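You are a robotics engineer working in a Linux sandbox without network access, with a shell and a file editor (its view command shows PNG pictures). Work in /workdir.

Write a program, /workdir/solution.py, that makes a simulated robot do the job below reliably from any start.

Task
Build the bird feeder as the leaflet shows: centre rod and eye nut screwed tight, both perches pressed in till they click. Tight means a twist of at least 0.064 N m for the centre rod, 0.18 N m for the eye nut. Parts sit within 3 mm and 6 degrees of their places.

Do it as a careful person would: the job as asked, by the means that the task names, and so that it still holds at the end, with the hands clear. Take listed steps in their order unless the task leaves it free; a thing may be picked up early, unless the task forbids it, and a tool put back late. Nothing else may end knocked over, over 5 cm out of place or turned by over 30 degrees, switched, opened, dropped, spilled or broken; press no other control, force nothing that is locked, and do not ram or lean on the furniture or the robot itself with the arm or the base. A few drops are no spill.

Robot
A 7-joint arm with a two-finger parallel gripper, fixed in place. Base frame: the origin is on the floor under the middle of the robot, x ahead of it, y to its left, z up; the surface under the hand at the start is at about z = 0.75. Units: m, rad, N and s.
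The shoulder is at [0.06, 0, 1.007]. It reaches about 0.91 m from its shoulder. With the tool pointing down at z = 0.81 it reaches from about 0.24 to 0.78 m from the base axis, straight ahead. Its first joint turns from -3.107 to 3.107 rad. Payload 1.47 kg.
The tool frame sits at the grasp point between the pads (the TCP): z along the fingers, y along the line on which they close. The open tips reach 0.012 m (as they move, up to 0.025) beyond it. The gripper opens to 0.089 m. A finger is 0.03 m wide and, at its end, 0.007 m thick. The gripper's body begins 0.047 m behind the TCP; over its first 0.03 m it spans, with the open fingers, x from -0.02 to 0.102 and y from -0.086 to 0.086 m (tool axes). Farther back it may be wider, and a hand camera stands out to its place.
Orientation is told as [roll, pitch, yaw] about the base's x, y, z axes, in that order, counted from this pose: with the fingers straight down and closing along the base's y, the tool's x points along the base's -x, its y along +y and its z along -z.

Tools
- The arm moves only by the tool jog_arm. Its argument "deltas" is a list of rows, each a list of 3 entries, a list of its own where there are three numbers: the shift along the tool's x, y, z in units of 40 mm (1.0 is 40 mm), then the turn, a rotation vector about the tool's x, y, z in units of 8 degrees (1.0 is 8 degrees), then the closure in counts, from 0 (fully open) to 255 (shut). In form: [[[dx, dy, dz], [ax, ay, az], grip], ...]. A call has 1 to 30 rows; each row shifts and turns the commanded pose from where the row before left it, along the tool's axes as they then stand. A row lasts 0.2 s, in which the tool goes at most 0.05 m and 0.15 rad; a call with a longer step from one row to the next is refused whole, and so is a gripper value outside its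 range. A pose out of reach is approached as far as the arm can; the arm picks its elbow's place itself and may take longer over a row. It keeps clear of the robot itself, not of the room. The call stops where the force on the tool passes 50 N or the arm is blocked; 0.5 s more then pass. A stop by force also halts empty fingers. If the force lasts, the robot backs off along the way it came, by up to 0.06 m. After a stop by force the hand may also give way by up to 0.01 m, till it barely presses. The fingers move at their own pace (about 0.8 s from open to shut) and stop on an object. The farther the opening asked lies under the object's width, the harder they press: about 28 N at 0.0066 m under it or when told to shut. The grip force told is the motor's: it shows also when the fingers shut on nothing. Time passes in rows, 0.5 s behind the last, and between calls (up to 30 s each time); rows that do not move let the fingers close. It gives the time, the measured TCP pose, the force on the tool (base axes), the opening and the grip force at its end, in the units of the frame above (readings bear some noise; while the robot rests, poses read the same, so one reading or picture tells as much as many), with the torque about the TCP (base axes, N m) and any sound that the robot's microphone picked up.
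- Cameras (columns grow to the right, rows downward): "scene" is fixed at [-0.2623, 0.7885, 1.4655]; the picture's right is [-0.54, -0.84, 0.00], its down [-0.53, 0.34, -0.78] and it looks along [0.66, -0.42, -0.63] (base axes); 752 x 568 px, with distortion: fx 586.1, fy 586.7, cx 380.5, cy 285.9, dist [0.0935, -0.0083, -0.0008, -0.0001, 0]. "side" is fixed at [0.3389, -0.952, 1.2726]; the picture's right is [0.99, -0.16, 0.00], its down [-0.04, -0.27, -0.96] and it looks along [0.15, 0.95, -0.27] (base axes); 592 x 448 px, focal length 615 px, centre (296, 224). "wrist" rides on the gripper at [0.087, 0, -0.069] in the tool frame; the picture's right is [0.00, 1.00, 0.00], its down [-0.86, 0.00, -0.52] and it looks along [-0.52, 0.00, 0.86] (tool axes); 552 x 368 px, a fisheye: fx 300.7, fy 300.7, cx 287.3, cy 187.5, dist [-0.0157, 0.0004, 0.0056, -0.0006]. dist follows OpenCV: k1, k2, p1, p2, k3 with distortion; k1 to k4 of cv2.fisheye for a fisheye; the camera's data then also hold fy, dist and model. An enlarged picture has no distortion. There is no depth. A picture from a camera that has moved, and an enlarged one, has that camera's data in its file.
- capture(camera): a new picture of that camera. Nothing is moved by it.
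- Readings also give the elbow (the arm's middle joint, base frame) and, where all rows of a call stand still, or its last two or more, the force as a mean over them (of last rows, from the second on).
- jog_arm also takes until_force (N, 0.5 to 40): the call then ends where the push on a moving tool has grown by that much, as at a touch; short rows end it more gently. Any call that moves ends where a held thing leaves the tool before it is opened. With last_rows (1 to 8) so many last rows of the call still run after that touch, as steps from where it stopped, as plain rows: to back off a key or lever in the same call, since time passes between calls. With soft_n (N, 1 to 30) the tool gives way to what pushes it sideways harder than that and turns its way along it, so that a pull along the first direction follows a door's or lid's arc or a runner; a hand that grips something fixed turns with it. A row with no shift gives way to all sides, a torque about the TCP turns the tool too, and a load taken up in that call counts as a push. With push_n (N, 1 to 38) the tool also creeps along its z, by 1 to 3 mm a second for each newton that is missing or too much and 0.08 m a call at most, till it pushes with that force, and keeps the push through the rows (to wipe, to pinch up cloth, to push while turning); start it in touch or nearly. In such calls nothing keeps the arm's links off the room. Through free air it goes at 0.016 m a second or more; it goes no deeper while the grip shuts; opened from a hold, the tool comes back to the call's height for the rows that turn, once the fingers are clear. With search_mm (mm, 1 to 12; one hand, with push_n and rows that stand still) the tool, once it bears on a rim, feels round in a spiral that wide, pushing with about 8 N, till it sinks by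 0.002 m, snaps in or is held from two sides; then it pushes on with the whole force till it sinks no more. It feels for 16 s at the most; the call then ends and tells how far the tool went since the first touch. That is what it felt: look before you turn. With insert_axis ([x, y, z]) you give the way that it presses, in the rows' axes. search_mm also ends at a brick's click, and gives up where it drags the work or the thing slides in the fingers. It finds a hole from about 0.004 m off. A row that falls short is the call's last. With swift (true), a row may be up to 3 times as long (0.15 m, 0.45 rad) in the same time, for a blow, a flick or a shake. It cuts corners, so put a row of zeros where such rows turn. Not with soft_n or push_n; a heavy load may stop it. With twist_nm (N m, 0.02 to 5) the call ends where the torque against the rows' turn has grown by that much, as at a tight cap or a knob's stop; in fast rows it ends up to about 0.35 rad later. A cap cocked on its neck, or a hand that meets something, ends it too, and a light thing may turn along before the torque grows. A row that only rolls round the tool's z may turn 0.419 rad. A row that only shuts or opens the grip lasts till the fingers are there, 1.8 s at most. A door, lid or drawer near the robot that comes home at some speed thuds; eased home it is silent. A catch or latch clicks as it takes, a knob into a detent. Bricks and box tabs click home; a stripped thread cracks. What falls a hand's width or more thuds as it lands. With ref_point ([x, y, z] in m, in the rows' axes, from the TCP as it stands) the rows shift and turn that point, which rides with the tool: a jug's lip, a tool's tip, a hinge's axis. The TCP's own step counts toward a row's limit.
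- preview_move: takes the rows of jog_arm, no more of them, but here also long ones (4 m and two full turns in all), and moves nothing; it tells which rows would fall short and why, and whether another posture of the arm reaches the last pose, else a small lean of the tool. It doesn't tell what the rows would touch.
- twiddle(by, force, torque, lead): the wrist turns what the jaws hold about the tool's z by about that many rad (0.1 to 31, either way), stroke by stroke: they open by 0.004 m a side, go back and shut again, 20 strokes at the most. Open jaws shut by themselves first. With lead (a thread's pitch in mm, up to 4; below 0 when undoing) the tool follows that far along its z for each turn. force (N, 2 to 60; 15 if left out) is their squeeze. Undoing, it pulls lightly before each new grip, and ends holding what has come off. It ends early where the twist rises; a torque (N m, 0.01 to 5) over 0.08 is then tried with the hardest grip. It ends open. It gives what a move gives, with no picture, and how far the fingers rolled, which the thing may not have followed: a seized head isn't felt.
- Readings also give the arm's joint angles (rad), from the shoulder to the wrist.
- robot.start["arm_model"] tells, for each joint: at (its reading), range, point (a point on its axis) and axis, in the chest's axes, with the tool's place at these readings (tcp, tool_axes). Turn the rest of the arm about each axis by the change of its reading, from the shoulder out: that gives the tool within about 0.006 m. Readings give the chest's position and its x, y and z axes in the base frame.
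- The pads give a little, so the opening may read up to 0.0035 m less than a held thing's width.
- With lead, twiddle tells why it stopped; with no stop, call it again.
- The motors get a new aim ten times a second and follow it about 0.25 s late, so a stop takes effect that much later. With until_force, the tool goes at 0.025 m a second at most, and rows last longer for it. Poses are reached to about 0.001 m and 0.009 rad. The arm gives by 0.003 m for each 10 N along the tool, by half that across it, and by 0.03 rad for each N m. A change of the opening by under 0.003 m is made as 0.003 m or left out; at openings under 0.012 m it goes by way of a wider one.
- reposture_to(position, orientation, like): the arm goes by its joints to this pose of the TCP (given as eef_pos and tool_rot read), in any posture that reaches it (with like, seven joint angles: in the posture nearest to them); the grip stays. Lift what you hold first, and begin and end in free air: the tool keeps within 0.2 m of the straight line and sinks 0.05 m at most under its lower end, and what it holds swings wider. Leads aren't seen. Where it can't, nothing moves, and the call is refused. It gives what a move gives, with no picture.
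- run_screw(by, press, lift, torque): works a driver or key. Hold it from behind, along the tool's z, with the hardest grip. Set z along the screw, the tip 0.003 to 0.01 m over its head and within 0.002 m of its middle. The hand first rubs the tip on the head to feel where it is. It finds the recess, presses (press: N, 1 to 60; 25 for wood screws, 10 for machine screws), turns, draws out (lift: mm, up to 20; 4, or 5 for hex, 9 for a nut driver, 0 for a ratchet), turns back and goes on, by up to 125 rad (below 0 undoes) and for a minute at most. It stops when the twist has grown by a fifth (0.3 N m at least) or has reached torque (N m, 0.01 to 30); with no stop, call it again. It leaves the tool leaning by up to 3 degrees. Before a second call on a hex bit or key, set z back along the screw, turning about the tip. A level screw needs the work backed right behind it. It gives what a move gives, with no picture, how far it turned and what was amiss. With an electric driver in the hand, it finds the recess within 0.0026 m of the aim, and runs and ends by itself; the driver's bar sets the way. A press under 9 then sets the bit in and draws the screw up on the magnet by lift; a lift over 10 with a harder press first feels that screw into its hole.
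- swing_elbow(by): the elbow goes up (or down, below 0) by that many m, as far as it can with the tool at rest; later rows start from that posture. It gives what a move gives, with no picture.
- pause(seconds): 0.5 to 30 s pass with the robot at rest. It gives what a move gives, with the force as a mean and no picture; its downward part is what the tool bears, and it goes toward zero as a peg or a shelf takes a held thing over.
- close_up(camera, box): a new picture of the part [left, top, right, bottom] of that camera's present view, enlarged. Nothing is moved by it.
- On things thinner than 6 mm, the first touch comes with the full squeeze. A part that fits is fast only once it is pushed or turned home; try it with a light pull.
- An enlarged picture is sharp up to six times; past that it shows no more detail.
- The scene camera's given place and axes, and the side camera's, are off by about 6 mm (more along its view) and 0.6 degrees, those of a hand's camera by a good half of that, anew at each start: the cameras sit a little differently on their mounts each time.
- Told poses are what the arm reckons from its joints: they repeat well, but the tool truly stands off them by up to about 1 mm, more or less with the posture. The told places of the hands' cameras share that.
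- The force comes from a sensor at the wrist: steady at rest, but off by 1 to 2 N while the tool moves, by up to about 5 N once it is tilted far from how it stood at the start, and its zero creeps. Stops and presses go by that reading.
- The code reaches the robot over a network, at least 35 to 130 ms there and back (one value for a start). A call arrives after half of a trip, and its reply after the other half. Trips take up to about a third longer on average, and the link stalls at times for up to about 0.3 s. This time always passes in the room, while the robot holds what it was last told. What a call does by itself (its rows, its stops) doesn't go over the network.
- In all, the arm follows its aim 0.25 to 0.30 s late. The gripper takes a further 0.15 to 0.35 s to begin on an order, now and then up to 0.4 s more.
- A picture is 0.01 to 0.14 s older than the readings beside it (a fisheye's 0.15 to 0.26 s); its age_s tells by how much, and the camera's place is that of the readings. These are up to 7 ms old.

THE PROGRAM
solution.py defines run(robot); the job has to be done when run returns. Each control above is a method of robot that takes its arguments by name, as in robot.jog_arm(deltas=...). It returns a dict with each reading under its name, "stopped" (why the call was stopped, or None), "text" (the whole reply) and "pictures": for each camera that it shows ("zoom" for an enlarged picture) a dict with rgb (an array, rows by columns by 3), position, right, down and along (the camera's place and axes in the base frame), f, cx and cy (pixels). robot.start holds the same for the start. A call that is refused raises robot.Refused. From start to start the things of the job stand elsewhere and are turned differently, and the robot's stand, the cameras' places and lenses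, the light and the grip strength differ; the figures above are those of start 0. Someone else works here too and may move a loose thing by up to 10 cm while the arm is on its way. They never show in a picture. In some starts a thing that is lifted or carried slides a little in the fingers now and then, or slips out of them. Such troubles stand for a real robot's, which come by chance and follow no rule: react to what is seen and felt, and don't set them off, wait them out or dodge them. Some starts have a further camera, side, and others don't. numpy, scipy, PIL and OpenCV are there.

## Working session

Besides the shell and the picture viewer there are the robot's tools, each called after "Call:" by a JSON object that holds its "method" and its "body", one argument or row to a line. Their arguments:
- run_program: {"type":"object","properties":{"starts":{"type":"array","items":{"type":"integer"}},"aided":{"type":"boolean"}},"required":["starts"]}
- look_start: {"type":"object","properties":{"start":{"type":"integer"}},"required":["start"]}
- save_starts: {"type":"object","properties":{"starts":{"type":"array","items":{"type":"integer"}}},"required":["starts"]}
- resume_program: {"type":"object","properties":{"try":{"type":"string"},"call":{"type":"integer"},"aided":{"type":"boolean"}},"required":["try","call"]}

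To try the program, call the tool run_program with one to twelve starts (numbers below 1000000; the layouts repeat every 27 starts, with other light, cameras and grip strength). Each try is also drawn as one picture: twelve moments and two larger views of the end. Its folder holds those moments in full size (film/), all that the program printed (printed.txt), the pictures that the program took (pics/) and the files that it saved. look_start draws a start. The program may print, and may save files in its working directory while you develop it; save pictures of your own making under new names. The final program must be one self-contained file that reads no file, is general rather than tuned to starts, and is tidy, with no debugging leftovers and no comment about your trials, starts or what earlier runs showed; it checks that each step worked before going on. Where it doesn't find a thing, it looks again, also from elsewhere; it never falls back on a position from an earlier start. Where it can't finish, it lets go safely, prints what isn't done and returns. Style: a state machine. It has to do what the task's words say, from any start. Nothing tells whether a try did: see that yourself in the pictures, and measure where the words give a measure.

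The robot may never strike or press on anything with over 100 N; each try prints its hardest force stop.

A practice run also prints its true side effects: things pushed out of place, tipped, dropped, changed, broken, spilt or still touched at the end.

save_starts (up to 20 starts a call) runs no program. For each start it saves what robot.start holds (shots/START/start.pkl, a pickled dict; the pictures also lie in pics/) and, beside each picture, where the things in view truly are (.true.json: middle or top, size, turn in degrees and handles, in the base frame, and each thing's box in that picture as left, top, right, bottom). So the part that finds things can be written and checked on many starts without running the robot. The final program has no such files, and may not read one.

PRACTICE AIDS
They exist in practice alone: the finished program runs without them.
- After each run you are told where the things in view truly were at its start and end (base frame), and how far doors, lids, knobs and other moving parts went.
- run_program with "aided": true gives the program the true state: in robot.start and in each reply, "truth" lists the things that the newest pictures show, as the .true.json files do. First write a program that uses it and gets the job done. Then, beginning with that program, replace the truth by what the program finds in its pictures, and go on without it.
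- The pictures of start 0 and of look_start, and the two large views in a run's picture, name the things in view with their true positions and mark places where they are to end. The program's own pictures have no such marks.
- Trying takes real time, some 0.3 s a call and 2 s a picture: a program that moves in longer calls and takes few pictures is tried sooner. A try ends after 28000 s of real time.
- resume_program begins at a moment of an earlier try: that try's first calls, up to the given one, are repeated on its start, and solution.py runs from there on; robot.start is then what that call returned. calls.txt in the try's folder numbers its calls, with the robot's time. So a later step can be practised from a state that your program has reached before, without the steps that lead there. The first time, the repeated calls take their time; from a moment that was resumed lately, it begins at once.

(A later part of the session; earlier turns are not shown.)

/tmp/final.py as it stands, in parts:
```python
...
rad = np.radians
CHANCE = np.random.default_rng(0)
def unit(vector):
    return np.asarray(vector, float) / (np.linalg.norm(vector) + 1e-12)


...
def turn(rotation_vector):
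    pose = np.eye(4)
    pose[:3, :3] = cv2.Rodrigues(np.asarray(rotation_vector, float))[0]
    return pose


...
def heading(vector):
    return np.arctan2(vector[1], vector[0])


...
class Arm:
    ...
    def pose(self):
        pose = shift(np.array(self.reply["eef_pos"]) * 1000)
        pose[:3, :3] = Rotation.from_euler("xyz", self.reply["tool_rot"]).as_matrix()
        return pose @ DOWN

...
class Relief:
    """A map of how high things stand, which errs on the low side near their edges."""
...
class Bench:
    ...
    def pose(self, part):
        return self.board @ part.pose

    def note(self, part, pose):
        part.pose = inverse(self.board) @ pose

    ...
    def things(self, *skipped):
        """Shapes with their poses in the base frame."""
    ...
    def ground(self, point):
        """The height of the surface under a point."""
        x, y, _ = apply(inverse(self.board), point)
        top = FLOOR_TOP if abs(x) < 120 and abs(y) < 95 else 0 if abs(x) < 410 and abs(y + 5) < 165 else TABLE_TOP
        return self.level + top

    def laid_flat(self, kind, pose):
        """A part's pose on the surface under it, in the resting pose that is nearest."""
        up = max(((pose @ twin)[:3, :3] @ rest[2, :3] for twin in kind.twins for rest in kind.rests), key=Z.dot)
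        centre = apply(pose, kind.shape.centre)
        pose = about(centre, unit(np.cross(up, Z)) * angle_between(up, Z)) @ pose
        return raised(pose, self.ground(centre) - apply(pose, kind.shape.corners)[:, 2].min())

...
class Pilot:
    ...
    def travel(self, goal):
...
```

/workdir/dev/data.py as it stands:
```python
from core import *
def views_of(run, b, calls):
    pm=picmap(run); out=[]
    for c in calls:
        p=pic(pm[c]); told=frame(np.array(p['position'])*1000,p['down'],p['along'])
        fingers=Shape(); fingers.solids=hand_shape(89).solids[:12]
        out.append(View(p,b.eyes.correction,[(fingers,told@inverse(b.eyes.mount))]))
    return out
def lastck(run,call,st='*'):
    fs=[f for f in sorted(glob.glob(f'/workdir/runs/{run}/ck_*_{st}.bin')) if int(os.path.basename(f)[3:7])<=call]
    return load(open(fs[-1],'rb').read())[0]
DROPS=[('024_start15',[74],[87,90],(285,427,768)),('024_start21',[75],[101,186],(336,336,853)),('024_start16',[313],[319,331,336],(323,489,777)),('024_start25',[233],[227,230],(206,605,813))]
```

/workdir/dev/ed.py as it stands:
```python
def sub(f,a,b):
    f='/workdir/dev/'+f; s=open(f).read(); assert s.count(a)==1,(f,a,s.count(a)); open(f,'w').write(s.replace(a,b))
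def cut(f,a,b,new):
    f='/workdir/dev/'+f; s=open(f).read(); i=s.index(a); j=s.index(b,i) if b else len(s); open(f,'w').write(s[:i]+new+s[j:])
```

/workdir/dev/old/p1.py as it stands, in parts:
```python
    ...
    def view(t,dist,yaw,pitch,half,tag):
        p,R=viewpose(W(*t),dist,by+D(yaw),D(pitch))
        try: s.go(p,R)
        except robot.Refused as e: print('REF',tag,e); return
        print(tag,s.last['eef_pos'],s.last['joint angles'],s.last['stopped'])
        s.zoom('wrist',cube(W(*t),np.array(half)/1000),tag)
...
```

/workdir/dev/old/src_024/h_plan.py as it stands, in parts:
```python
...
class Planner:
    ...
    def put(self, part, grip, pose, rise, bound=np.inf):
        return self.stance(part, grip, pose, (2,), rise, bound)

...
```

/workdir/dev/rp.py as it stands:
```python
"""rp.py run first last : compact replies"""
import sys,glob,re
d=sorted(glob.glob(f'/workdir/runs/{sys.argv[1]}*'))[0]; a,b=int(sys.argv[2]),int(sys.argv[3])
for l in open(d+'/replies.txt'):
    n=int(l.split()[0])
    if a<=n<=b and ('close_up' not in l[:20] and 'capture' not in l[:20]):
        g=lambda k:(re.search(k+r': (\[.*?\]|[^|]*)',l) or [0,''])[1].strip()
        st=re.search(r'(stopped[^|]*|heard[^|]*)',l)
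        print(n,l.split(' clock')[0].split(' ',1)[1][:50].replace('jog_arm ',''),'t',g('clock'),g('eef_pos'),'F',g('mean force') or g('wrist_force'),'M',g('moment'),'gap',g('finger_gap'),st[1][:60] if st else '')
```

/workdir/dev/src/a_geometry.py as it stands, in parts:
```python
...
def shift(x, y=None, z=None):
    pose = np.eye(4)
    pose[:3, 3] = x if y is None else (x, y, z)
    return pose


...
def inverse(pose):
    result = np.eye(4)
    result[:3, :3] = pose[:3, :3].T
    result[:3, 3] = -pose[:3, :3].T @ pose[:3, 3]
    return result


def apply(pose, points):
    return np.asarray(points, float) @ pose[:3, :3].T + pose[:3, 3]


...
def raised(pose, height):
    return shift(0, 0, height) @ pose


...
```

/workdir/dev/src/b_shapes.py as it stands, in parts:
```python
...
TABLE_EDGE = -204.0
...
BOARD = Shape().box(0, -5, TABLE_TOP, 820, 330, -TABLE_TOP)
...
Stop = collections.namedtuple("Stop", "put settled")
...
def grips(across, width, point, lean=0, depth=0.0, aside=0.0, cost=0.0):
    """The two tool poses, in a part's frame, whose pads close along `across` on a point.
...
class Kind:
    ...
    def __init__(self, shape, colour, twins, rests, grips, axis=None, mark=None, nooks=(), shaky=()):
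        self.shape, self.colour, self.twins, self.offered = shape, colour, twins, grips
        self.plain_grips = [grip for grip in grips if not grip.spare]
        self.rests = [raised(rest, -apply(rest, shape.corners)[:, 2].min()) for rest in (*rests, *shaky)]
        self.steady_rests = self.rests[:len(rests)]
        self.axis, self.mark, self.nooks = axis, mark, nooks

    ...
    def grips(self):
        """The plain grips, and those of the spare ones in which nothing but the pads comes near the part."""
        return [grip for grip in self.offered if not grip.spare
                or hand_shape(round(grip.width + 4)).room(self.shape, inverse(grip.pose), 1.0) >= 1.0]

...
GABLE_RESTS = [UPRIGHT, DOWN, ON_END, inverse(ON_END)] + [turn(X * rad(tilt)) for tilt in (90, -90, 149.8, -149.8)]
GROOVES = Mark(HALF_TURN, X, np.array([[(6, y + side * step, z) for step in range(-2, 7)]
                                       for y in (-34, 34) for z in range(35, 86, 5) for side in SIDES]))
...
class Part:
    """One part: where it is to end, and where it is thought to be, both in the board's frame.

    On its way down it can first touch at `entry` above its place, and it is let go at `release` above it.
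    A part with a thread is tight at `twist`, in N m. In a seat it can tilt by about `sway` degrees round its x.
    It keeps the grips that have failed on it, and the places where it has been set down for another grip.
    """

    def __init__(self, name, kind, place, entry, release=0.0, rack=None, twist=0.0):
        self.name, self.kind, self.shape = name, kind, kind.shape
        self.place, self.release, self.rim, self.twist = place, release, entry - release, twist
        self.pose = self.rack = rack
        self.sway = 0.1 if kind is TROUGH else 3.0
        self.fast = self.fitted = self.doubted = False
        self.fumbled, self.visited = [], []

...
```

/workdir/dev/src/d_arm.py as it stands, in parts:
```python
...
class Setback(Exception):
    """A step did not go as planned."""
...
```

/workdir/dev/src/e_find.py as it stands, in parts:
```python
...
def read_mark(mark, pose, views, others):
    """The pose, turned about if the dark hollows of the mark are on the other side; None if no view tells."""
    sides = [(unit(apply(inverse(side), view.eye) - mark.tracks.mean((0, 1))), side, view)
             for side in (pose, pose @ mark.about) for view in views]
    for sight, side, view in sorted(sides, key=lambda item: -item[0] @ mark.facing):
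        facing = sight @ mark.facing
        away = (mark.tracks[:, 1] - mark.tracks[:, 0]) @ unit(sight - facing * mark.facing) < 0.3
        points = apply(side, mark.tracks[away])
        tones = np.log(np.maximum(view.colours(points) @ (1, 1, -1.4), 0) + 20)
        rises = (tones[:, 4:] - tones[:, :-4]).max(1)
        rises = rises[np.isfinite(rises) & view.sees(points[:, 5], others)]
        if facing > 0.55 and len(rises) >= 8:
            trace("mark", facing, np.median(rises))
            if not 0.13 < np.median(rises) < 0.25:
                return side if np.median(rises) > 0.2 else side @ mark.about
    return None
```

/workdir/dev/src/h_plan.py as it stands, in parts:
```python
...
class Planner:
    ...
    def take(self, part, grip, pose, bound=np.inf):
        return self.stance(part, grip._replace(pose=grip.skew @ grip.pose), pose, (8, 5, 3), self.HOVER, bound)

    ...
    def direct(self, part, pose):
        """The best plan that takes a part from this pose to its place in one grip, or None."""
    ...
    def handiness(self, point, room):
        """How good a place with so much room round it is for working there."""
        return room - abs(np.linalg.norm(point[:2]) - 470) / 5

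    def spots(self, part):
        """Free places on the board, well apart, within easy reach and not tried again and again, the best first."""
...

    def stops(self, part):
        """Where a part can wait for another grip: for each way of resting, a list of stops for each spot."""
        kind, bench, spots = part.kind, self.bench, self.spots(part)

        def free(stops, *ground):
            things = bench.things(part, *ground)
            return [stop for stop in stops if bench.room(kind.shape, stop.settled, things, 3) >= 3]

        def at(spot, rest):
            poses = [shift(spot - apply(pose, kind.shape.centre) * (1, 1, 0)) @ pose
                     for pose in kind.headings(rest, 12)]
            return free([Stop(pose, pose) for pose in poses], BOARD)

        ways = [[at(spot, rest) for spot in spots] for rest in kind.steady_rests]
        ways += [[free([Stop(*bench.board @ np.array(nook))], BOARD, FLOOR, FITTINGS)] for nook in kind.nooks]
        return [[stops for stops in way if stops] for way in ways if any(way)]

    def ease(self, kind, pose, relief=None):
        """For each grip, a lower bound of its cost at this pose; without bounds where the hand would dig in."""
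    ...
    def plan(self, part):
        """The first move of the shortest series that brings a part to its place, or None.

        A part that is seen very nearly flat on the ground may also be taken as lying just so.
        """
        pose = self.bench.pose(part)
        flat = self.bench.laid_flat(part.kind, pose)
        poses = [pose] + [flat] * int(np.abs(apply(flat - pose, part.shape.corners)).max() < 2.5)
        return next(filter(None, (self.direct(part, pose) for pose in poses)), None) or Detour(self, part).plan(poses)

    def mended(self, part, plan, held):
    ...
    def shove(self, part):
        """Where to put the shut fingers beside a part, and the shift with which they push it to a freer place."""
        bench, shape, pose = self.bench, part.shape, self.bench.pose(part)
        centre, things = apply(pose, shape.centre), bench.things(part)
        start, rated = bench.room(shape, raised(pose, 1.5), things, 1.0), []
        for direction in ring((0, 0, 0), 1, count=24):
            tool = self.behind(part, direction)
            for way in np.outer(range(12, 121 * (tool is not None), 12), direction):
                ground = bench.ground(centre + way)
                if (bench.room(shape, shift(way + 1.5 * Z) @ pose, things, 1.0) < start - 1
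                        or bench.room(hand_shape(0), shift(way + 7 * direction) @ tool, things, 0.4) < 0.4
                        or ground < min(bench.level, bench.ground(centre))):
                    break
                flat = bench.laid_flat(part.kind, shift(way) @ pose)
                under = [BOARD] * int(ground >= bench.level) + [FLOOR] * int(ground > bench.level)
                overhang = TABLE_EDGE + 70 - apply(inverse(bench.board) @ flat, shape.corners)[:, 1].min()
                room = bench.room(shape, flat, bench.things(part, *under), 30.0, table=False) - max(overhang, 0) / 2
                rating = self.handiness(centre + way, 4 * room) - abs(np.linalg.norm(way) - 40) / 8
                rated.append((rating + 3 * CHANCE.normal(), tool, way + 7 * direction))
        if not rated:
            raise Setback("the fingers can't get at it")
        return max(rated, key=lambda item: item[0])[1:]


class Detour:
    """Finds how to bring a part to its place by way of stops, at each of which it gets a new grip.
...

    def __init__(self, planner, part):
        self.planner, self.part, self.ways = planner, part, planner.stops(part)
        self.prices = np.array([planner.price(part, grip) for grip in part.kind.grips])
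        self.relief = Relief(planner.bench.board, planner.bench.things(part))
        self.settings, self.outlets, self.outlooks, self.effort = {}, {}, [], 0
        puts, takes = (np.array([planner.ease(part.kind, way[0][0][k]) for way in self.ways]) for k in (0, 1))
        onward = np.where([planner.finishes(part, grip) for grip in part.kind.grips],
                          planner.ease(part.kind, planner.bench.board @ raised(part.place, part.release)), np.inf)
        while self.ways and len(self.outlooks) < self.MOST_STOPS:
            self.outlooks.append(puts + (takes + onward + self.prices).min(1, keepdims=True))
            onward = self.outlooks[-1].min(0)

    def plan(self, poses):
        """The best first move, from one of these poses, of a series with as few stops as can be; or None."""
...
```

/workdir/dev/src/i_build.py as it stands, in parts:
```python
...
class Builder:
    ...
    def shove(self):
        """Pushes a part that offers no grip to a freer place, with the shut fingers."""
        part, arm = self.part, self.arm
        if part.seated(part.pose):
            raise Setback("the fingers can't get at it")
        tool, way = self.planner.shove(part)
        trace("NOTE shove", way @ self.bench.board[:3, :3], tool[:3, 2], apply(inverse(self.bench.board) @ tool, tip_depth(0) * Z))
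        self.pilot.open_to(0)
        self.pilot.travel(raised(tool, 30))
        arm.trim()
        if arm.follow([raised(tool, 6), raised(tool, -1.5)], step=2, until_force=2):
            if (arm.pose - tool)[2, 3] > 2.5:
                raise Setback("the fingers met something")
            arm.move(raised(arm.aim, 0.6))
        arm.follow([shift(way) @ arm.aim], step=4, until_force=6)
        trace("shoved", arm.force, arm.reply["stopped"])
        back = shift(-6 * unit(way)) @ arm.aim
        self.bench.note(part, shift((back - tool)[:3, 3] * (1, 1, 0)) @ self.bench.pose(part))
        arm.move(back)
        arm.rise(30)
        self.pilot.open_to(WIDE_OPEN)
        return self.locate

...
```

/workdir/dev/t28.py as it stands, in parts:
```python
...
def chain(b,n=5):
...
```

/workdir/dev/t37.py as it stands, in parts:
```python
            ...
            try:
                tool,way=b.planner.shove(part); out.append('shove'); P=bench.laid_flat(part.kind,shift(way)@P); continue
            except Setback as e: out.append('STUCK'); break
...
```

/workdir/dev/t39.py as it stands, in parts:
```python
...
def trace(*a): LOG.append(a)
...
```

View /tmp/a.png

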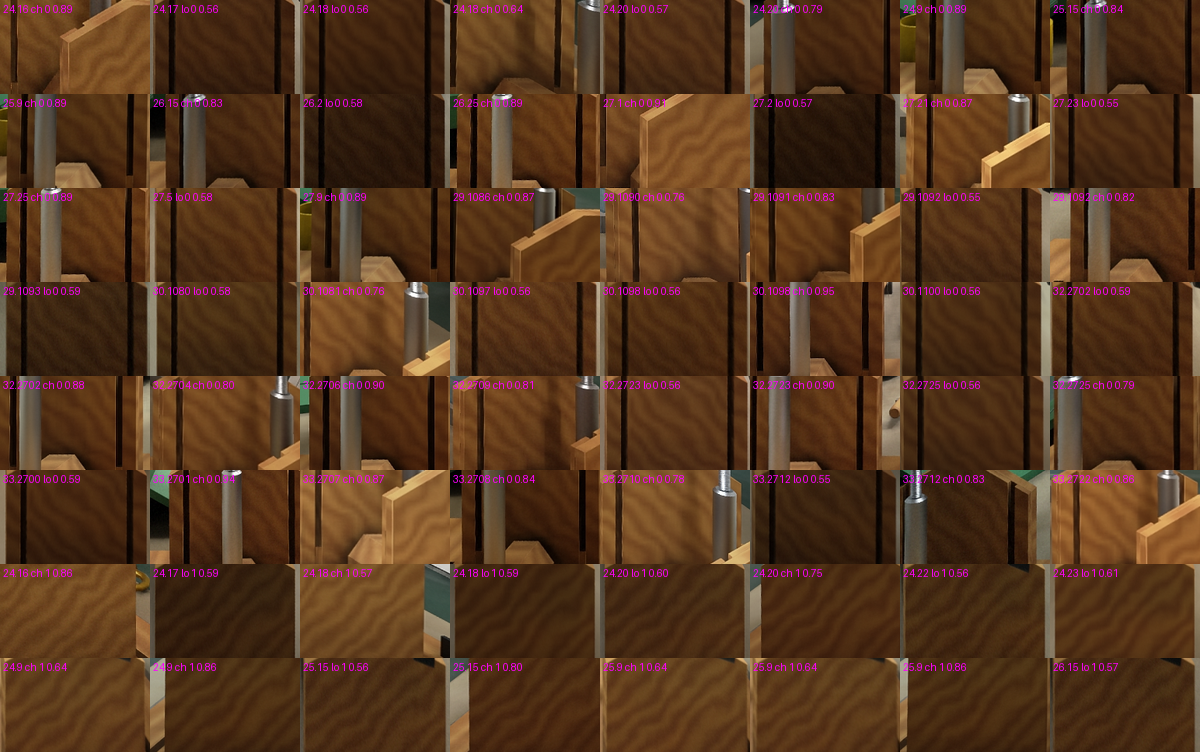

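```bash
cd /workdir/dev; sed -n 1,40p src/c_vision.py; cat src/g_eyes.py | sed -n 1,90p
```

```text
# ----------------------------------------------------------------------------------------------
# Fitting shapes to pictures
# ----------------------------------------------------------------------------------------------
class View:
    """A picture without distortion, the pose of its camera, and the things that block its sight."""

    def __init__(self, picture, correction=np.eye(4), blockers=()):
        self.rgb, self.focal, self.centre = picture["rgb"], picture["f"], np.array([picture["cx"], picture["cy"]])
        if "dist" in picture:
            self.straighten(picture)
        self.told = frame(np.array(picture["position"]) * 1000, picture["down"], picture["along"])
        self.pose = self.told @ correction
        self.blockers = list(blockers)
        self.size = np.array(self.rgb.shape[1::-1])
        self.smooth = cv2.GaussianBlur(self.rgb.astype(np.float32), (0, 0), 0.8)
        self.tones = np.log(self.smooth + 25)

    def straighten(self, picture):
        fisheye = picture.get("model") == "fisheye"
        size = np.array(self.rgb.shape[1::-1])
        lens = np.array([[self.focal, 0, self.centre[0]], [0, picture["fy"], self.centre[1]], [0, 0, 1]])
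        if fisheye:
            self.centre, rest = self.focal * np.tan(np.array([self.centre, size - self.centre]) / self.focal)
            size = (self.centre + rest).astype(int)
        flat = np.array([[self.focal, 0, self.centre[0]], [0, self.focal, self.centre[1]], [0, 0, 1]])
        maps = (cv2.fisheye if fisheye else cv2).initUndistortRectifyMap(
            lens, np.array(picture["dist"], float), np.eye(3), flat, size.tolist(), cv2.CV_32FC1)
        self.rgb = cv2.remap(self.rgb, *maps, cv2.INTER_LINEAR, borderMode=cv2.BORDER_REPLICATE)

    @property
    def eye(self):
        return self.pose[:3, 3]

    def project(self, points):
        local = apply(inverse(self.pose), points)
        return local[..., :2] / np.maximum(local[..., 2:], 1.0) * self.focal + self.centre

    def shows(self, pixels, margin=0):
        return ((pixels >= margin) & (pixels <= self.size - 1 - margin)).all(-1)

# ----------------------------------------------------------------------------------------------
# The cameras
# ----------------------------------------------------------------------------------------------
class Eyes:
    """Takes pictures with the hand camera, whose true place on its mount it works out, and with the fixed ones."""

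    def __init__(self, robot, arm, bench, pilot):
        self.robot, self.arm, self.bench, self.pilot = robot, arm, bench, pilot
        self.lenses = robot.start["pictures"]
        self.mount = inverse(arm.pose) @ View(self.lenses["wrist"]).pose
        self.correction = np.eye(4)
        self.fixed = {name: View(picture) for name, picture in self.lenses.items() if name != "wrist"}

    def hand_view(self, picture):
        fingers = Shape()
        fingers.solids = hand_shape(round(self.arm.gap)).solids[:12]
        picture = {**picture, "position": apply(self.arm.pose, self.mount[:3, 3]) / 1000}
        return View(picture, self.correction, [(fingers, self.arm.pose)])

    def wide(self):
        self.arm.calm()
        return self.hand_view(self.robot.capture(camera="wrist")["pictures"]["wrist"])

    def enlarged(self, camera, pixels, margin):
        """An enlarged picture of the part of a camera's view that holds these pixels."""
        size = np.array(self.lenses[camera]["rgb"].shape[1::-1])
        low, high = np.clip([pixels.min(0) - margin, pixels.max(0) + margin], 0, size)
        half = np.maximum((high - low) / 2, 46)
        middle = np.clip((low + high) / 2, half, size - half)
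        box = np.concatenate([middle - half, middle + half]).round().astype(int).tolist()
        return self.robot.close_up(camera=camera, box=box)["pictures"]["zoom"]

    def close(self, points, margin=8):
        """An enlarged picture of these points from the hand camera."""
        self.arm.calm()
        lens = self.lenses["wrist"]
        local = apply(inverse(self.arm.pose @ self.mount), points)
        sideways = np.linalg.norm(local[:, :2], axis=1, keepdims=True) + 1e-9
        pixels = local[:, :2] / sideways * np.arctan2(sideways, local[:, 2:]) * lens["f"] + (lens["cx"], lens["cy"])
        return self.hand_view(self.enlarged("wrist", pixels, margin))

    def from_the_room(self, points=None):
        """Pictures from the fixed cameras, whole or enlarged round the points."""
        self.arm.calm()
        views = []
        for camera, whole in self.fixed.items():
            if points is None:
                picture = self.robot.capture(camera=camera)["pictures"][camera]
            else:
                picture = self.enlarged(camera, whole.project(points), 12)
            views.append(View(picture, inverse(whole.told) @ whole.pose, self.arm.body()))
        return views

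    def standpoint(self, target, distance, azimuth, slant):
        """The tool's pose with the camera looking at a target, towards an azimuth and so far off the vertical."""
        along = pointing(azimuth, slant)
        return frame(target - distance * along, pointing(azimuth, slant + np.pi / 2), along) @ inverse(self.mount)

    def go_to_see(self, target, distance, azimuth, slant, most=180):
        """Brings the camera before a target, as near to the wanted direction as the arm can. Says whether it could."""
        veers = [veer for veer in (0, 15, -15, 30, -30, 50, -50, 75, -75, 110, -110, 180) if abs(veer) <= most]
        choices = itertools.product(veers, (0, -15, 15, 30), (0, 60))
        for veer, dip, back in sorted(choices, key=lambda c: abs(c[0]) + 1.5 * abs(c[1]) + 0.5 * c[2]):
            tool = self.standpoint(target, distance + back, azimuth + rad(veer), slant + rad(dip))
            if self.pilot.can_stand(tool, 25):
                self.pilot.travel(tool)
                return True
        return False

    def look_at(self, centre, shape, azimuth, slant, most=180):
        """A close picture, in a list, of a shape with its middle at this point; no picture if the arm can't."""
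        if self.go_to_see(centre, 190 + 1.3 * shape.radius, azimuth, slant, most):
            return [self.close(ball(centre, shape.radius + 8), 4)]
        return []

    def look_round(self, centre, shape, count=2):
        """Close pictures of a shape from above and from one or two sides."""
        return joined(self.look_at(centre, shape, heading(centre) + rad(azimuth), rad(slant))
                      for azimuth, slant in ((140, 10), (220, 38), (110, 40))[:count])

    def floor_in(self, view):
        """The floor as one picture shows it; it is looked for anew if it is not plainly about where it was."""
        board, doubt = self.bench.board, (8, 8, 10, 1, 1, 1.5)
        seen = fit(FLOOR, board, [view], doubt)
        found = None if seen.share > 0.85 else find_floor([view], board[2, 3])
        if found is None:
            return seen
        return fit(FLOOR, min(found, found @ HALF_TURN, key=lambda pose: apart(pose, board)[1]), [view], doubt)

    def calibrate(self, views, height_known):
```

```bash
cd /workdir/dev; python3 rp.py 033_start2711 700 712 | cut -c1-260; python3 rp.py 033_start2711 735 741 | cut -c1-260; grep -E "^(70[6-9]|710|739) " /workdir/runs/033_start2711/replies.txt | cut -c1-900; grep -n "def move" -B2 -A28 src/d_arm.py
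```

```text
700 {} 15 t 1062.9 [0.265, 0.3544, 0.9264] F [0.9, -0.8, -0.1] M [0.13, 0.12, 0.03] gap 0.0889 
701 {} 1 t 1063.7 [0.265, 0.3544, 0.9263] F [0.87, -0.84, -0.09] M [0.13, 0.12, 0.03] gap 0.0889 
703 {} 16 t 1067.6 [0.2768, 0.4042, 0.9185] F [0.4, -1.1, -0.1] M [0.17, 0.06, 0.0] gap 0.0889 
704 {} 1 t 1068.4 [0.277, 0.404, 0.9183] F [0.49, -1.05, -0.19] M [0.18, 0.07, 0.0] gap 0.0889 
706 {} 17 t 1075.1 [-0.0992, 0.4199, 0.8967] F [0.8, -1.0, 0.1] M [0.14, 0.13, 0.05] gap 0.0889 
707 {} 1 t 1075.9 [-0.0992, 0.4199, 0.8968] F [0.76, -0.85, -0.01] M [0.15, 0.11, 0.04] gap 0.0889 
709 {} 16 t 1078.2 [-0.1045, 0.4276, 0.8958] F [0.6, -0.7, 0.0] M [0.12, 0.1, 0.03] gap 0.0889 
710 {} 10 t 1079.6 [-0.1065, 0.4312, 0.8946] F [0.6, -0.8, 0.0] M [0.12, 0.11, 0.03] gap 0.0889 
711 {} 1 t 1080.5 [-0.1065, 0.431, 0.8945] F [0.62, -0.79, -0.01] M [0.12, 0.11, 0.03] gap 0.0889 
712 {} 5 t 1082.1 [-0.1102, 0.4313, 0.9253] F [0.6, -0.8, -0.3] M [0.14, 0.09, 0.04] gap 0.0889 
735 {} 19 t 1126.5 [-0.0796, 0.4099, 0.9082] F [0.5, -0.5, 0.4] M [0.05, 0.09, 0.01] gap 0.0889 
736 {} 1 t 1127.3 [-0.0799, 0.4101, 0.9081] F [0.48, -0.39, 0.24] M [0.07, 0.09, 0.01] gap 0.0889 
738 {} 16 t 1130.4 [-0.0913, 0.4271, 0.9045] F [0.6, -0.6, 0.1] M [0.11, 0.11, 0.0] gap 0.0889 
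739 {} 7 t 1131.2 [-0.0913, 0.4272, 0.9046] F [0.8, -0.6, -0.1] M [0.1, 0.12, 0.01] gap 0.0889 
740 {} 1 t 1132.1 [-0.0913, 0.4271, 0.9045] F [0.69, -0.61, -0.06] M [0.1, 0.11, 0.01] gap 0.0889 
741 {} 5 t 1133.7 [-0.0964, 0.4267, 0.9344] F [0.5, -0.4, -0.1] M [0.08, 0.08, -0.01] gap 0.0889 
706 jog_arm {} 17 clock: 1075.1 | eef_pos: [-0.0992, 0.4199, 0.8967] | tool_rot: [-0.002, 0.365, -2.057] | wrist_force: [0.8, -1.0, 0.1] | moment: [0.14, 0.13, 0.05] | finger_gap: 0.0889 | grip_force: 0.0 | joint angles: [2.033, -0.091, -0.007, 2.431, -0.503, 0.641, 1.326] | elbow: [0.0489, 0.023, 1.3041] | joints allow a turn about the tool's z of: [0.698, -4.363] | chest position: [-0.0001, 0.0001, 1.0071] | chest axes: [[1.0, 0.0, 0.0], [0.0, 1.0, 0.0], [0.0, 0.0, 1.0]]
707 jog_arm {} 1 clock: 1075.9 | eef_pos: [-0.0992, 0.4199, 0.8968] | tool_rot: [-0.002, 0.365, -2.057] | wrist_force: [0.7, -0.9, 0.0] | mean force: [0.76, -0.85, -0.01] | moment: [0.15, 0.11, 0.04] | finger_gap: 0.0889 | grip_force: 0.0 | joint angles: [2.033, -0.091, -0.007, 2.433, -0.503, 0.641, 1.325] | elbow: [0.0489, 0.023, 1.3041] | joints allow a turn about the tool's z of: [0.698, -4.363] | chest position: [-0.0001, 0.0001, 1.0071] | chest axes: [[1.0, 0.0, 0.0], [0.0, 1.0, 0.0], [0.0, 0.0, 1.0]]
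708 close_up {'camera': 'wrist', 'box': [238, 135, 338, 234]} 0 5.41 times; it has an f, cx and cy of its own
709 jog_arm {} 16 clock: 1078.2 | eef_pos: [-0.1045, 0.4276, 0.8958] | tool_rot: [0.106, 0.302, -1.829] | wrist_force: [0.6, -0.7, 0.0] | moment: [0.12, 0.1, 0.03] | finger_gap: 0.0889 | grip_force: 0.0 | joint angles: [2.749, -0.044, -0.712, 2.349, -0.475, 0.723, 1.08] | elbow: [0.0482, 0.0422, 1.3011] | out of reach, approached as far as the arm can: row 5 (row 5: the arm would meet the robot's body; short by 0.003 m and 0.087 rad) | joints allow a turn about the tool's z of: [1.047, -4.014] | chest position: [-0.0001, 0.0001, 1.0071] | chest axes: [[1.0, 0.0, 0.0], [0.0, 1.0, 0.0], [0.0, 0.0, 1.0]]
710 jog_arm {} 10 clock: 1079.6 | eef_pos: [-0.1065, 0.4312, 0.8946] | tool_rot: [0.12, 0.26, -1.71] | wrist_force: [0.6, -0.8, 0.0] | moment: [0.12, 0.11, 0.03] | finger_gap: 0.0889 | grip_force: 0.1 | joint angles: [2.971, -0.028, -0.946, 2.33, -0.412, 0.721, 0.906] | elbow: [0.0451, 0.0461, 1.3012] | out of reach, approached as far as the arm can: row 2 (row 2: the arm would meet the robot's body; short by 0.004 m and 0.122 rad) | joints allow a turn about the tool's z of: [0.0, -3.84] | chest position: [-0.0001, 0.0001, 1.0071] | chest axes: [[1.0, 0.0, 0.0], [0.0, 1.0, 0.0], [0.0, 0.0, 1.0]]
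739 jog_arm {} 7 clock: 1131.2 | eef_pos: [-0.0913, 0.4272, 0.9046] | tool_rot: [0.192, 0.155, -1.538] | wrist_force: [0.8, -0.6, -0.1] | moment: [0.1, 0.12, 0.01] | finger_gap: 0.0889 | grip_force: 0.0 | joint angles: [2.457, -0.021, -0.452, 2.278, -0.333, 0.843, 0.635] | elbow: [0.0421, 0.044, 1.3011] | out of reach, approached as far as the arm can: row 1 (row 1: the arm would meet the robot's body; short by 0.004 m and 0.122 rad) | joints allow a turn about the tool's z of: [0.0, -3.665] | chest position: [-0.0001, 0.0001, 1.0071] | chest axes: [[1.0, 0.0, 0.0], [0.0, 1.0, 0.0], [0.0, 0.0, 1.0]]
138-        return nearest if np.dot(apart(pose, nearest), (1, 100)) < 4 else pose
139-
140:    def move(self, *waypoints, step=35.0, **options):
141-        """Goes through free air."""
142-        stopped = self.follow(waypoints, step, **options)
143-        if stopped:
144-            raise Setback(f"the arm was stopped: {stopped}")
145-        distance, angle = apart(self.pose, self.aim)
146-        if distance > 1.5 or angle > 0.014:
147-            self.aim = self.pose
148-            if self.follow(waypoints[-1:], step, **options) or apart(self.pose, waypoints[-1])[0] > 4:
149-                self.aim = self.pose
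150-                raise Setback("the arm does not reach its aim")
151-
152-    def over(self, pose, height, way=raised):
153-        """The pose so high over this one, or as high as the arm reaches."""
154-        while height > 0 and self.kinematics.solve(way(pose, height)) is None:
155-            height -= 5 if height < 40 else 15
156-        return way(pose, max(height, 0))
157-
158-    def rise(self, height, way=raised):
159-        self.move(self.over(self.aim, height, way), step=6)
160-
161-    def rest(self, rows=2, **options):
162-        return self.follow([self.aim] * rows, **options)
163-
164-    def calm(self):
165-        """Lets the arm come to rest, for a picture or a reading."""
166-        if not self.still:
167-            self.rest(2)
168-
```

```bash
cd /workdir/dev; grep -n "class Setback" -A10 src/*.py | cut -c1-200; cat > e.py <<'E'
from ed import *
sub('src/e_find.py','''             for side in (pose, pose @ mark.about) for view in views]
''','''             for side in (pose, pose @ mark.about) for view in views if np.linalg.norm(view.eye - pose[:3, 3]) < 500]
''')
sub('src/e_find.py','None if no view tells."""\n    sides','None if no close view tells."""\n    sides')
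sub('src/b_shapes.py','for step in range(-2, 7)]','for step in range(-4, 8)]')
sub('src/h_plan.py','''        """How good a place with so much room round it is for working there."""
        return room - abs(np.linalg.norm(point[:2]) - 470) / 5
''','''        """How good a place with so much room round it is for working there, and for a part to fall on."""
        brink = max(TABLE_EDGE + 220 - apply(inverse(self.bench.board), point)[1], 0)
        return room - abs(np.linalg.norm(point[:2]) - 470) / 5 - brink / 2.5
''')
sub('src/h_plan.py','''    def stops(self, part):
        """Where a part can wait for another grip: for each way of resting, a list of stops for each spot."""
''','''    def stops(self, part, awry=False):
        """Where a part can wait for another grip: for each way of resting, a list of stops for each spot.

        A part that lies awry may also be let go just as it lies, on the board or a little above it.
        """
''')
sub('src/h_plan.py','''            return free([Stop(pose, pose) for pose in poses], BOARD)

        ways = [[at(spot, rest) for spot in spots] for rest in kind.steady_rests]
''','''            return free([Stop(pose, bench.laid_flat(kind, pose)) for pose in poses], BOARD)

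        lowest = apply(part.pose, kind.shape.corners)[:, 2].min()
        rests = kind.steady_rests + [raised(part.pose, height - lowest) for height in (0, 8) if awry]
        ways = [[at(spot, rest) for spot in spots] for rest in rests]
''')
sub('src/h_plan.py','''        return next(filter(None, (self.direct(part, pose) for pose in poses)), None) or Detour(self, part).plan(poses)
''','''        plans = itertools.chain((self.direct(part, pose) for pose in poses),
                                (Detour(self, part, self.stops(part, awry)).plan(poses) for awry in (False, True)))
        return next(filter(None, plans), None)
''')
sub('src/h_plan.py','''    def __init__(self, planner, part):
        self.planner, self.part, self.ways = planner, part, planner.stops(part)
''','''    def __init__(self, planner, part, ways):
        self.planner, self.part, self.ways = planner, part, ways
''')
sub('src/h_plan.py','''                ground = bench.ground(centre + way)
                if (bench.room(''','''                ground, way_in = bench.ground(centre + way), way @ bench.board[:3, 1]
                inland = apply(shift(way_in * Y) @ part.pose, shape.corners)[:, 1].min() - TABLE_EDGE
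                if (way_in < 0 and inland < 50
                        or bench.room(''')
sub('src/h_plan.py','''                overhang = TABLE_EDGE + 70 - apply(inverse(bench.board) @ flat, shape.corners)[:, 1].min()
                room = bench.room(shape, flat, bench.things(part, *under), 30.0, table=False) - max(overhang, 0) / 2
''','''                room = bench.room(shape, flat, bench.things(part, *under), 30.0, table=False)
''')
E
PYTHONPATH=. python3 e.py; grep -n "^def unit" -A4 src/a_geometry.py; grep -n "^def angle_between" -A4 src/a_geometry.py; grep -n "in_nook" src/*.py
```

```text
src/d_arm.py:4:class Setback(Exception):
src/d_arm.py-5-    """A step did not go as planned."""
src/d_arm.py-6-
src/d_arm.py-7-
src/d_arm.py-8-class Lost(Setback):
src/d_arm.py-9-    """A part is not where it was thought to be."""
src/d_arm.py-10-
src/d_arm.py-11-
src/d_arm.py-12-class Refusal(Setback):
src/d_arm.py-13-    """The robot has refused a call, and nothing has moved."""
src/d_arm.py-14-
26:def unit(vector):
27-    return np.asarray(vector, float) / (np.linalg.norm(vector) + 1e-12)
28-
29-
30-def shift(x, y=None, z=None):
119:def angle_between(a, b):
120-    return np.arccos(np.clip(unit(a) @ unit(b), -1, 1))
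121-
122-
123-def ring(centre, radius, axis=Z, count=24):
src/i_build.py:317:        in_nook = apart(self.plan.settled, self.plan.put.pose)[1] > 0.01
src/i_build.py:318:        for aside in (0, 1.5, -1.5, 3, -3, 4.5, -4.5) if in_nook else (0,):
```

```bash
cd /workdir/dev; cat > e.py <<'E'
from ed import *
sub('src/h_plan.py','if (way_in < 0 and inland < 50','if (way_in < -1 and inland < 50')
sub('src/d_arm.py','''class Refusal(Setback):''','''class Short(Setback):
    """The arm has fallen short of its aim, without touching anything."""


class Refusal(Setback):''')
sub('src/d_arm.py','raise Setback("the arm does not reach its aim")','raise Short("the arm does not reach its aim")')
sub('src/g_eyes.py','''                self.pilot.travel(tool)
                return True
        return False
''','''                with contextlib.suppress(Short):
                    self.pilot.travel(tool)
                    return True
                break
        return False
''')
E
PYTHONPATH=. python3 e.py; python3 t45.py 2>&1 | tail -30 | cut -c1-700; cat > t40.py <<'E'
from data import *
b=lastck('033_start2722',861,'take'); part=b.part; bench=b.bench; pl=b.planner
t=time.time(); p=pl.plan(part); print(time.time()-t)
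B=inverse(bench.board)
print(p.cost,p.grip.width,p.grip.point,p.final); print(B@p.take.pose@p.grip.pose); print(B@p.put.pose); print(B@p.settled)
print([apply(B,s).round() for s in pl.spots(part)])
try: print(pl.shove(part)[1]@bench.board[:3,:3])
except Setback as e: print(e)
b=lastck('033_start2711',599,'take'); part=b.part; bench=b.bench; pl=b.planner;B=inverse(bench.board)
print([apply(B,s).round() for s in pl.spots(part)])
t=time.time(); p=pl.plan(part); print(time.time()-t, p.cost, (B@p.put.pose)[:3,3])
E
python3 t40.py
```

```text
('gable', False, False) 39 [0.07, 0.08, 0.09, 0.09, 0.09, 0.09, 0.1, 0.1, 0.1, 0.1, 0.1, 0.1, 0.1, 0.1, 0.1, 0.1, 0.11, 0.11, 0.11, 0.11, 0.11, 0.11, 0.11, 0.11, 0.11, 0.11, 0.11, 0.11, 0.11, 0.11, 0.11, 0.12, 0.12, 0.12, 0.12, 0.12, 0.12, 0.12, 0.13] 0.13
    [(0.12, '027_start1', '220', 'locate'), (0.12, '027_start21', '223', 'locate'), (0.12, '027_start23', '210', 'locate'), (0.12, '027_start9', '247', 'check'), (0.12, '030_start1099', '218', 'locate'), (0.12, '030_start1100', '274', 'locate'), (0.12, '030_start1104', '236', 'locate'), (0.13, '029_start1087', '221', 'locate')]
('seed', False, False) 37 [-0.05, -0.04, -0.03, -0.03, -0.03, -0.02, -0.02, -0.01, -0.01, -0.01, -0.01, -0.01, -0.01, -0.0, -0.0, -0.0, 0.0, 0.0, 0.0, -0.0, 0.01, 0.01, 0.01, 0.01, 0.01, 0.01, 0.02, 0.02, 0.02, 0.02, 0.02, 0.02, 0.03, 0.04, 0.04, 0.04, 0.08] 0.08
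    []
('seed', True, False) 288 [-0.04, 0.03, 0.31, 0.36, 0.39, 0.43, 0.47, 0.53, 0.56, 0.6, 0.63, 0.64, 0.65, 0.67, 0.68, 0.7, 0.73, 0.74, 0.77, 0.79, 0.81, 0.85, 0.88, 0.9, 0.94, 0.99, 1.16] 1.21
    [(-0.04, '029_start1091', '470', 'locate'), (-0.03, '033_start2711', '543', 'locate'), (-0.02, '033_start2711', '543', 'locate'), (0.0, '029_start1091', '609', 'locate'), (-0.0, '033_start2722', '497', 'locate'), (0.0, '033_start2722', '565', 'check'), (0.0, '033_start2722', '565', 'check'), (0.0, '033_start2722', '565', 'check'), (0.01, '029_start1091', '591', 'locate'), (0.01, '029_start1091', '627', 'locate'), (0.01, '033_start2722', '565', 'check'), (0.03, '029_start1091', '627', 'locate'), (0.03, '033_start2722', '565', 'check'), (0.04, '029_start1091', '609', 'locate'), (0.05, '029_start1091', '591', 'locate'), (0.05, '033_start2722', '497', 'locate')]
('gable', True, False) 14 [0.95, 0.96, 0.96, 0.97, 1.01, 1.02, 1.02, 1.03, 1.03, 1.04, 1.07, 1.08, 1.09, 1.12] 1.12
    []
3.453015089035034
15.224770465450582 18 [0. 0. 8.] False
[[  -0.85    0.52   -0.01 -184.92]
 [   0.52    0.85    0.11 -200.32]
 [   0.06    0.09   -0.99   17.57]
 [   0.      0.      0.      1.  ]]
[[ -0.15  -0.19  -0.97 262.61]
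 [  0.8    0.55  -0.23 100.41]
 [  0.58  -0.81   0.06  16.86]
 [  0.     0.     0.     1.  ]]
[[ -0.2   -0.1   -0.97 262.68]
 [  0.87   0.44  -0.23 100.32]
 [  0.45  -0.89  -0.     9.09]
 [  0.     0.     0.     1.  ]]
[array([240.,  95.,   0.]), array([340.,  95.,   0.]), array([200.,  15.,   0.]), array([-180.,  -25.,    0.]), array([-340., -125.,    0.])]
[-55.     0.27  -0.01]
[array([200.,  55.,   0.]), array([-340., -125.,    0.]), array([-180.,  115.,    0.]), array([180., -25.,   0.]), array([-260., -105.,    0.])]
5.078720808029175 12.40624289849185 [200.    55.03  32.  ]
```

```bash
cd /workdir/dev; cat > e.py <<'E'
from ed import *
sub('src/e_find.py','if not 0.13 < np.median(rises) < 0.25:','if not 0.16 < np.median(rises) < 0.28:')
E
PYTHONPATH=. python3 e.py; sed -n 92,175p src/g_eyes.py; for n in "eye nut" "first seed cup" "seed wedge"; do (timeout 500 python3 t37.py "$n" 5 30 > "/tmp/t37_${n// /_}.txt" 2>&1 &); done; sleep 420; tail -n 12 /tmp/t37_*.txt
```

```text
    def calibrate(self, views, height_known):
        """Fits the board's pose and the camera's place on its mount to pictures of the floor from all round.

        Returns by how much the pictures still disagree.
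        """
        start = self.bench.board
        spread = np.array([30, 30, 0.1 if height_known else 30, 0.002, 0.002, 0.1, 4, 4, 8, 0.008, 0.008, 0.008])
        sights = [(view, self.floor_in(view)) for view in views]
        trace("shares", [round(float(seen.share), 2) for _, seen in sights])
        marks = FLOOR.corners[FLOOR.corners[:, 2] > 1]
        sights = [(view, apply(inverse(view.pose) @ seen.pose, marks)) for view, seen in sights if seen.share > 0.75]
        if len(sights) < 3:
            raise Setback("the floor is not seen well enough")

        def misses(guess):
            errors = []
            for view, found in sights:
                expected = apply(inverse(view.told @ motion(guess[6:])) @ start @ motion(guess[:6]), marks)
                errors.append((expected[:, :2] * found[:, 2:] / expected[:, 2:] - found[:, :2]).ravel() / 0.3)
            return np.concatenate([*errors, guess / spread])

        best = least_squares(misses, np.zeros(12), x_scale=spread, loss="soft_l1").x
        best = least_squares(misses, best, x_scale=spread, loss="cauchy").x
        self.bench.board, self.correction = start @ motion(best[:6]), motion(best[6:])
        for view in views:
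            view.pose = view.told @ self.correction
        return 0.3 * np.median(np.abs(misses(best)[:-12]))

    def calibrate_room(self):
        """Moves the fixed cameras so that they see the floor where it is, and does without those that don't."""
        board, fixed = self.bench.board, {}
        for (camera, whole), view in zip(self.fixed.items(), self.from_the_room(apply(board, FLOOR.corners))):
            seen = fit(FLOOR, board, [view], (14, 14, 10, 0.5, 0.5, 0.7), self.bench.things(FLOOR, BOARD))
            trace("room", camera, seen.share, seen.length, deg6(difference(board, seen.pose)))
            if seen.share > 0.55 and seen.length > 30:
                whole.pose = whole.told @ inverse(view.told) @ board @ inverse(seen.pose) @ view.pose
                fixed[camera] = whole
        self.fixed = fixed

    def show_to_room(self):
        """Holds what is in the fingers up, with its face to a fixed camera, if the arm can."""
        for whole, place, veer, lean in itertools.product(
                self.fixed.values(), ((0, -60, 230), (0, -60, 280), (0, 0, 280)), rad([0, 25, -25]), rad([25, 10])):
            spot = apply(self.bench.board, place)
            azimuth = heading(whole.eye - spot) + veer
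            face = pointing(azimuth, lean + np.pi / 2)
            tool = frame(spot, face * np.copysign(1, face @ self.arm.aim[:3, 1]), pointing(azimuth, lean))
            if whole.shows(whole.project(ball(spot, 90))).all() and self.pilot.can_stand(tool, 20):
                return self.pilot.travel(tool)


==> /tmp/t37_eye_nut.txt <==
030_start1080 (array([268.,  35.,   9.]), array([0.45, 0.89, 0.  ])) s* s s F 16s
027_start2 (array([218., 195.,  -4.]), array([ 0.45,  0.89, -0.  ])) s* s s F 8s
027_start9 (array([-92., -51.,  27.]), array([-0.45,  0.89, -0.  ])) STUCK 10s
eye nut Counter({3: 13, 1: 7, 2: 6, 4: 2})

==> /tmp/t37_first_seed_cup.txt <==
first seed cup Counter({2: 15, 1: 10})

==> /tmp/t37_seed_wedge.txt <==
029_start1090 (array([-115.,  158.,   17.]), array([-0.  ,  0.82, -0.57])) shove shove shove shove shove shove shove shove shove shove shove shove 154s
027_start22 (array([ 128., -136.,   17.]), array([-0.  ,  0.82, -0.57])) shove shove shove shove shove s s F 21s
seed wedge Counter({2: 16, 1: 11, 3: 1, 12: 1, 8: 1})
```

```bash
cd /workdir/dev; cat > t47.py <<'E'
from data import *
run,name=sys.argv[1:3]; x,y,ri,yaw=map(float,sys.argv[3:7])
fs=[l for l in open(f'/workdir/runs/{run}/trace.txt') if f' take {name}' in l]
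call=int(fs[0].split('[')[1].split(']')[0]); b=lastck(run,call,'take'); part=b.part; part.fumbled=[]; part.visited=[]; bench=b.bench
print(bench.leaflet[:3,3], np.degrees(heading(bench.board[:3,0])))
P=bench.board@turn(Z*rad(yaw))@part.kind.rests[int(ri)]; P=shift(apply(bench.board,(x,y,0))-apply(P,part.shape.centre))@P; P=bench.laid_flat(part.kind,P)
for k in range(7):
    bench.note(part,P); t=time.time(); pl=b.planner.plan(part); c=apply(part.pose,part.shape.centre)
    print(c.round(), 'plan',pl and (round(pl.cost,1),pl.final),round(time.time()-t))
    if pl: break
    tool,way=b.planner.shove(part); print('   shove',(way@bench.board[:3,:3]).round()); P=bench.laid_flat(part.kind,shift(way-6*unit(way))@P)
E
for yaw in 0 45 90 135; do (python3 t47.py 029_start1090 "seed wedge" -115 158 3 $yaw > /tmp/o$yaw.txt 2>&1 &) ; done; sleep 100; tail -n 20 /tmp/o0.txt /tmp/o45.txt /tmp/o90.txt /tmp/o135.txt; nproc
```

```text
==> /tmp/o0.txt <==
[ -5.33 222.88  -6.98] -45.32635488010797
[-115.  158.   17.] plan (np.float64(15.6), False) 6

==> /tmp/o45.txt <==
[ -5.33 222.88  -6.98] -45.32635488010797
[-115.  158.   17.] plan (np.float64(14.9), False) 7

==> /tmp/o90.txt <==
[ -5.33 222.88  -6.98] -45.32635488010797
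[-115.  158.   17.] plan (np.float64(14.0), False) 8

==> /tmp/o135.txt <==
[ -5.33 222.88  -6.98] -45.32635488010797
[-115.  158.   17.] plan (np.float64(13.7), False) 5
2
```

```bash
cd /workdir/dev; for yaw in 160 180 200 225 270 315; do timeout 200 python3 t47.py 029_start1090 "seed wedge" -115 158 3 $yaw 2>&1 | sed "s/^/$yaw /"; done
```

```text
160 [ -5.33 222.88  -6.98] -45.32635488010797
160 [-115.  158.   17.] plan (np.float64(14.7), False) 2
180 [ -5.33 222.88  -6.98] -45.32635488010797
180 [-115.  158.   17.] plan None 14
180    shove [-43.  -0.   0.]
180 [-152.  158.   17.] plan None 20
180    shove [-18.  -5.  -0.]
180 [-165.  154.   17.] plan None 20
180    shove [18.  5.  0.]
180 [-152.  158.   17.] plan None 18
180    shove [-19.  -0.   0.]
180 [-165.  158.   17.] plan None 19
180    shove [19.  0. -0.]
180 [-152.  158.   17.] plan None 19
180    shove [-19.  -0.   0.]
180 [-165.  158.   17.] plan None 19
180    shove [18. -5. -0.]
200 [ -5.33 222.88  -6.98] -45.32635488010797
200 [-115.  158.   17.] plan None 9
200    shove [-43.  -0.   0.]
200 [-152.  158.   17.] plan None 8
200    shove [19.  0. -0.]
200 [-139.  158.   17.] plan None 9
200    shove [-19.  -0.   0.]
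200 [-152.  158.   17.] plan None 9
200    shove [19.  0. -0.]
200 [-139.  158.   17.] plan None 10
200    shove [-18.  -5.  -0.]
200 [-152.  154.   17.] plan None 12
200    shove [18.  5.  0.]
200 [-139.  158.   17.] plan None 9
200    shove [-19.  -0.   0.]
225 [ -5.33 222.88  -6.98] -45.32635488010797
225 [-115.  158.   17.] plan (np.float64(17.5), False) 3
270 [ -5.33 222.88  -6.98] -45.32635488010797
270 [-115.  158.   17.] plan (np.float64(14.4), False) 3
315 [ -5.33 222.88  -6.98] -45.32635488010797
315 [-115.  158.   17.] plan (np.float64(14.9), False) 3
```

```bash
cd /workdir/dev; cat > e.py <<'E'
from ed import *
sub('src/h_plan.py','''                rating = self.handiness(centre + way, 4 * room) - abs(np.linalg.norm(way) - 40) / 8
                rated.append((rating + 3 * CHANCE.normal(), tool, way + 7 * direction))
''','''                rating = self.handiness(centre + way, 4 * room) - abs(np.linalg.norm(way) - 40) / 8
                visits = sum(np.linalg.norm(centre + way - other) < 30 for other in [centre, *part.visited])
                rated.append((rating - 40 * visits + 3 * CHANCE.normal(), tool, way + 7 * direction))
''')
sub('src/i_build.py','''        trace("NOTE shove",''','''        part.visited.append(apply(self.bench.pose(part), part.shape.centre))
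        trace("NOTE shove",''')
sub('src/b_shapes.py','and the places where it has been set down for another grip.','and the places where it has lain for another grip.')
sub('t47.py',"tool,way=b.planner.shove(part);","tool,way=b.planner.shove(part); part.visited.append(apply(P,part.shape.centre));")
sub('t37.py',"out.append('shove');","out.append('shove'); part.visited.append(apply(P,part.shape.centre));")
E
PYTHONPATH=. python3 e.py; for yaw in 180 200; do (timeout 300 python3 t47.py 029_start1090 "seed wedge" -115 158 3 $yaw > /tmp/o$yaw.txt 2>&1 &) ; done; sleep 110; cat /tmp/o180.txt /tmp/o200.txt
```

```text
[ -5.33 222.88  -6.98] -45.32635488010797
[-115.  158.   17.] plan None 15
   shove [-43.  -0.   0.]
[-152.  158.   17.] plan None 21
   shove [79.  0. -0.]
[-79. 158.  17.] plan None 10
   shove [55.  0. -0.]
[-30. 158.  17.] plan None 4
   shove [43.  0. -0.]
[  7. 159.  17.] plan None 2
   shove [ 42. -11.  -0.]
[ 43. 149.  17.] plan None 2
   shove [-42.  11.   0.]
[  7. 159.  17.] plan None 2
   shove [-55.  -0.   0.]
[ -5.33 222.88  -6.98] -45.32635488010797
[-115.  158.   17.] plan None 10
   shove [-43.  -0.   0.]
[-152.  158.   17.] plan None 9
   shove [-21. -37.  -0.]
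[-170.  126.   17.] plan None 3
   shove [21. 37.  0.]
[-152.  158.   17.] plan None 9
   shove [91.  1. -0.]
[-67. 158.  17.] plan None 9
   shove [-55.  -0.   0.]
[-116.  158.   17.] plan None 10
   shove [-43.  -0.   0.]
[-153.  158.   17.] plan None 13
   shove [ 22. -37.  -0.]
```

```bash
cd /workdir/dev; cat > e.py <<'E'
from ed import *
sub('src/h_plan.py','''                rated.append((rating - 40 * visits + 3 * CHANCE.normal(), tool, way + 7 * direction))
        if not rated:
            raise Setback("the fingers can't get at it")
        return max(rated, key=lambda item: item[0])[1:]
''','''                rated.append((rating - 40 * visits + 3 * CHANCE.normal(), flat, tool, way + 7 * direction))
        if not rated:
            raise Setback("the fingers can't get at it")
        rated.sort(key=lambda item: -item[0])
        relief = Relief(bench.board, things)
        return next((item for item in rated[:80] if self.offers_grip(part, item[1], relief)), rated[0])[2:]

    def offers_grip(self, part, pose, relief):
        """Whether one of the easiest grips can be had on a part in this pose."""
        costs = self.ease(part.kind, pose, relief)
        return any(self.take(part, part.kind.grips[index], pose)
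                   for index in np.argsort(costs)[:min(40, np.isfinite(costs).sum())])
''')
E
PYTHONPATH=. python3 e.py; for yaw in 180 200; do (timeout 300 python3 t47.py 029_start1090 "seed wedge" -115 158 3 $yaw > /tmp/o$yaw.txt 2>&1 &) ; done; sleep 130; cat /tmp/o180.txt /tmp/o200.txt
```

```text
[ -5.33 222.88  -6.98] -45.32635488010797
[-115.  158.   17.] plan None 16
   shove [-43.  -0.   0.]
[-152.  158.   17.] plan None 21
   shove [79.  0. -0.]
[-79. 158.  17.] plan None 11
   shove [55.  0. -0.]
[-30. 158.  17.] plan None 4
   shove [43.  0. -0.]
[  7. 159.  17.] plan None 2
   shove [ 42. -11.  -0.]
[ 43. 149.  17.] plan None 2
   shove [-42.  11.   0.]
[  7. 159.  17.] plan None 2
   shove [-55.  -0.   0.]
```

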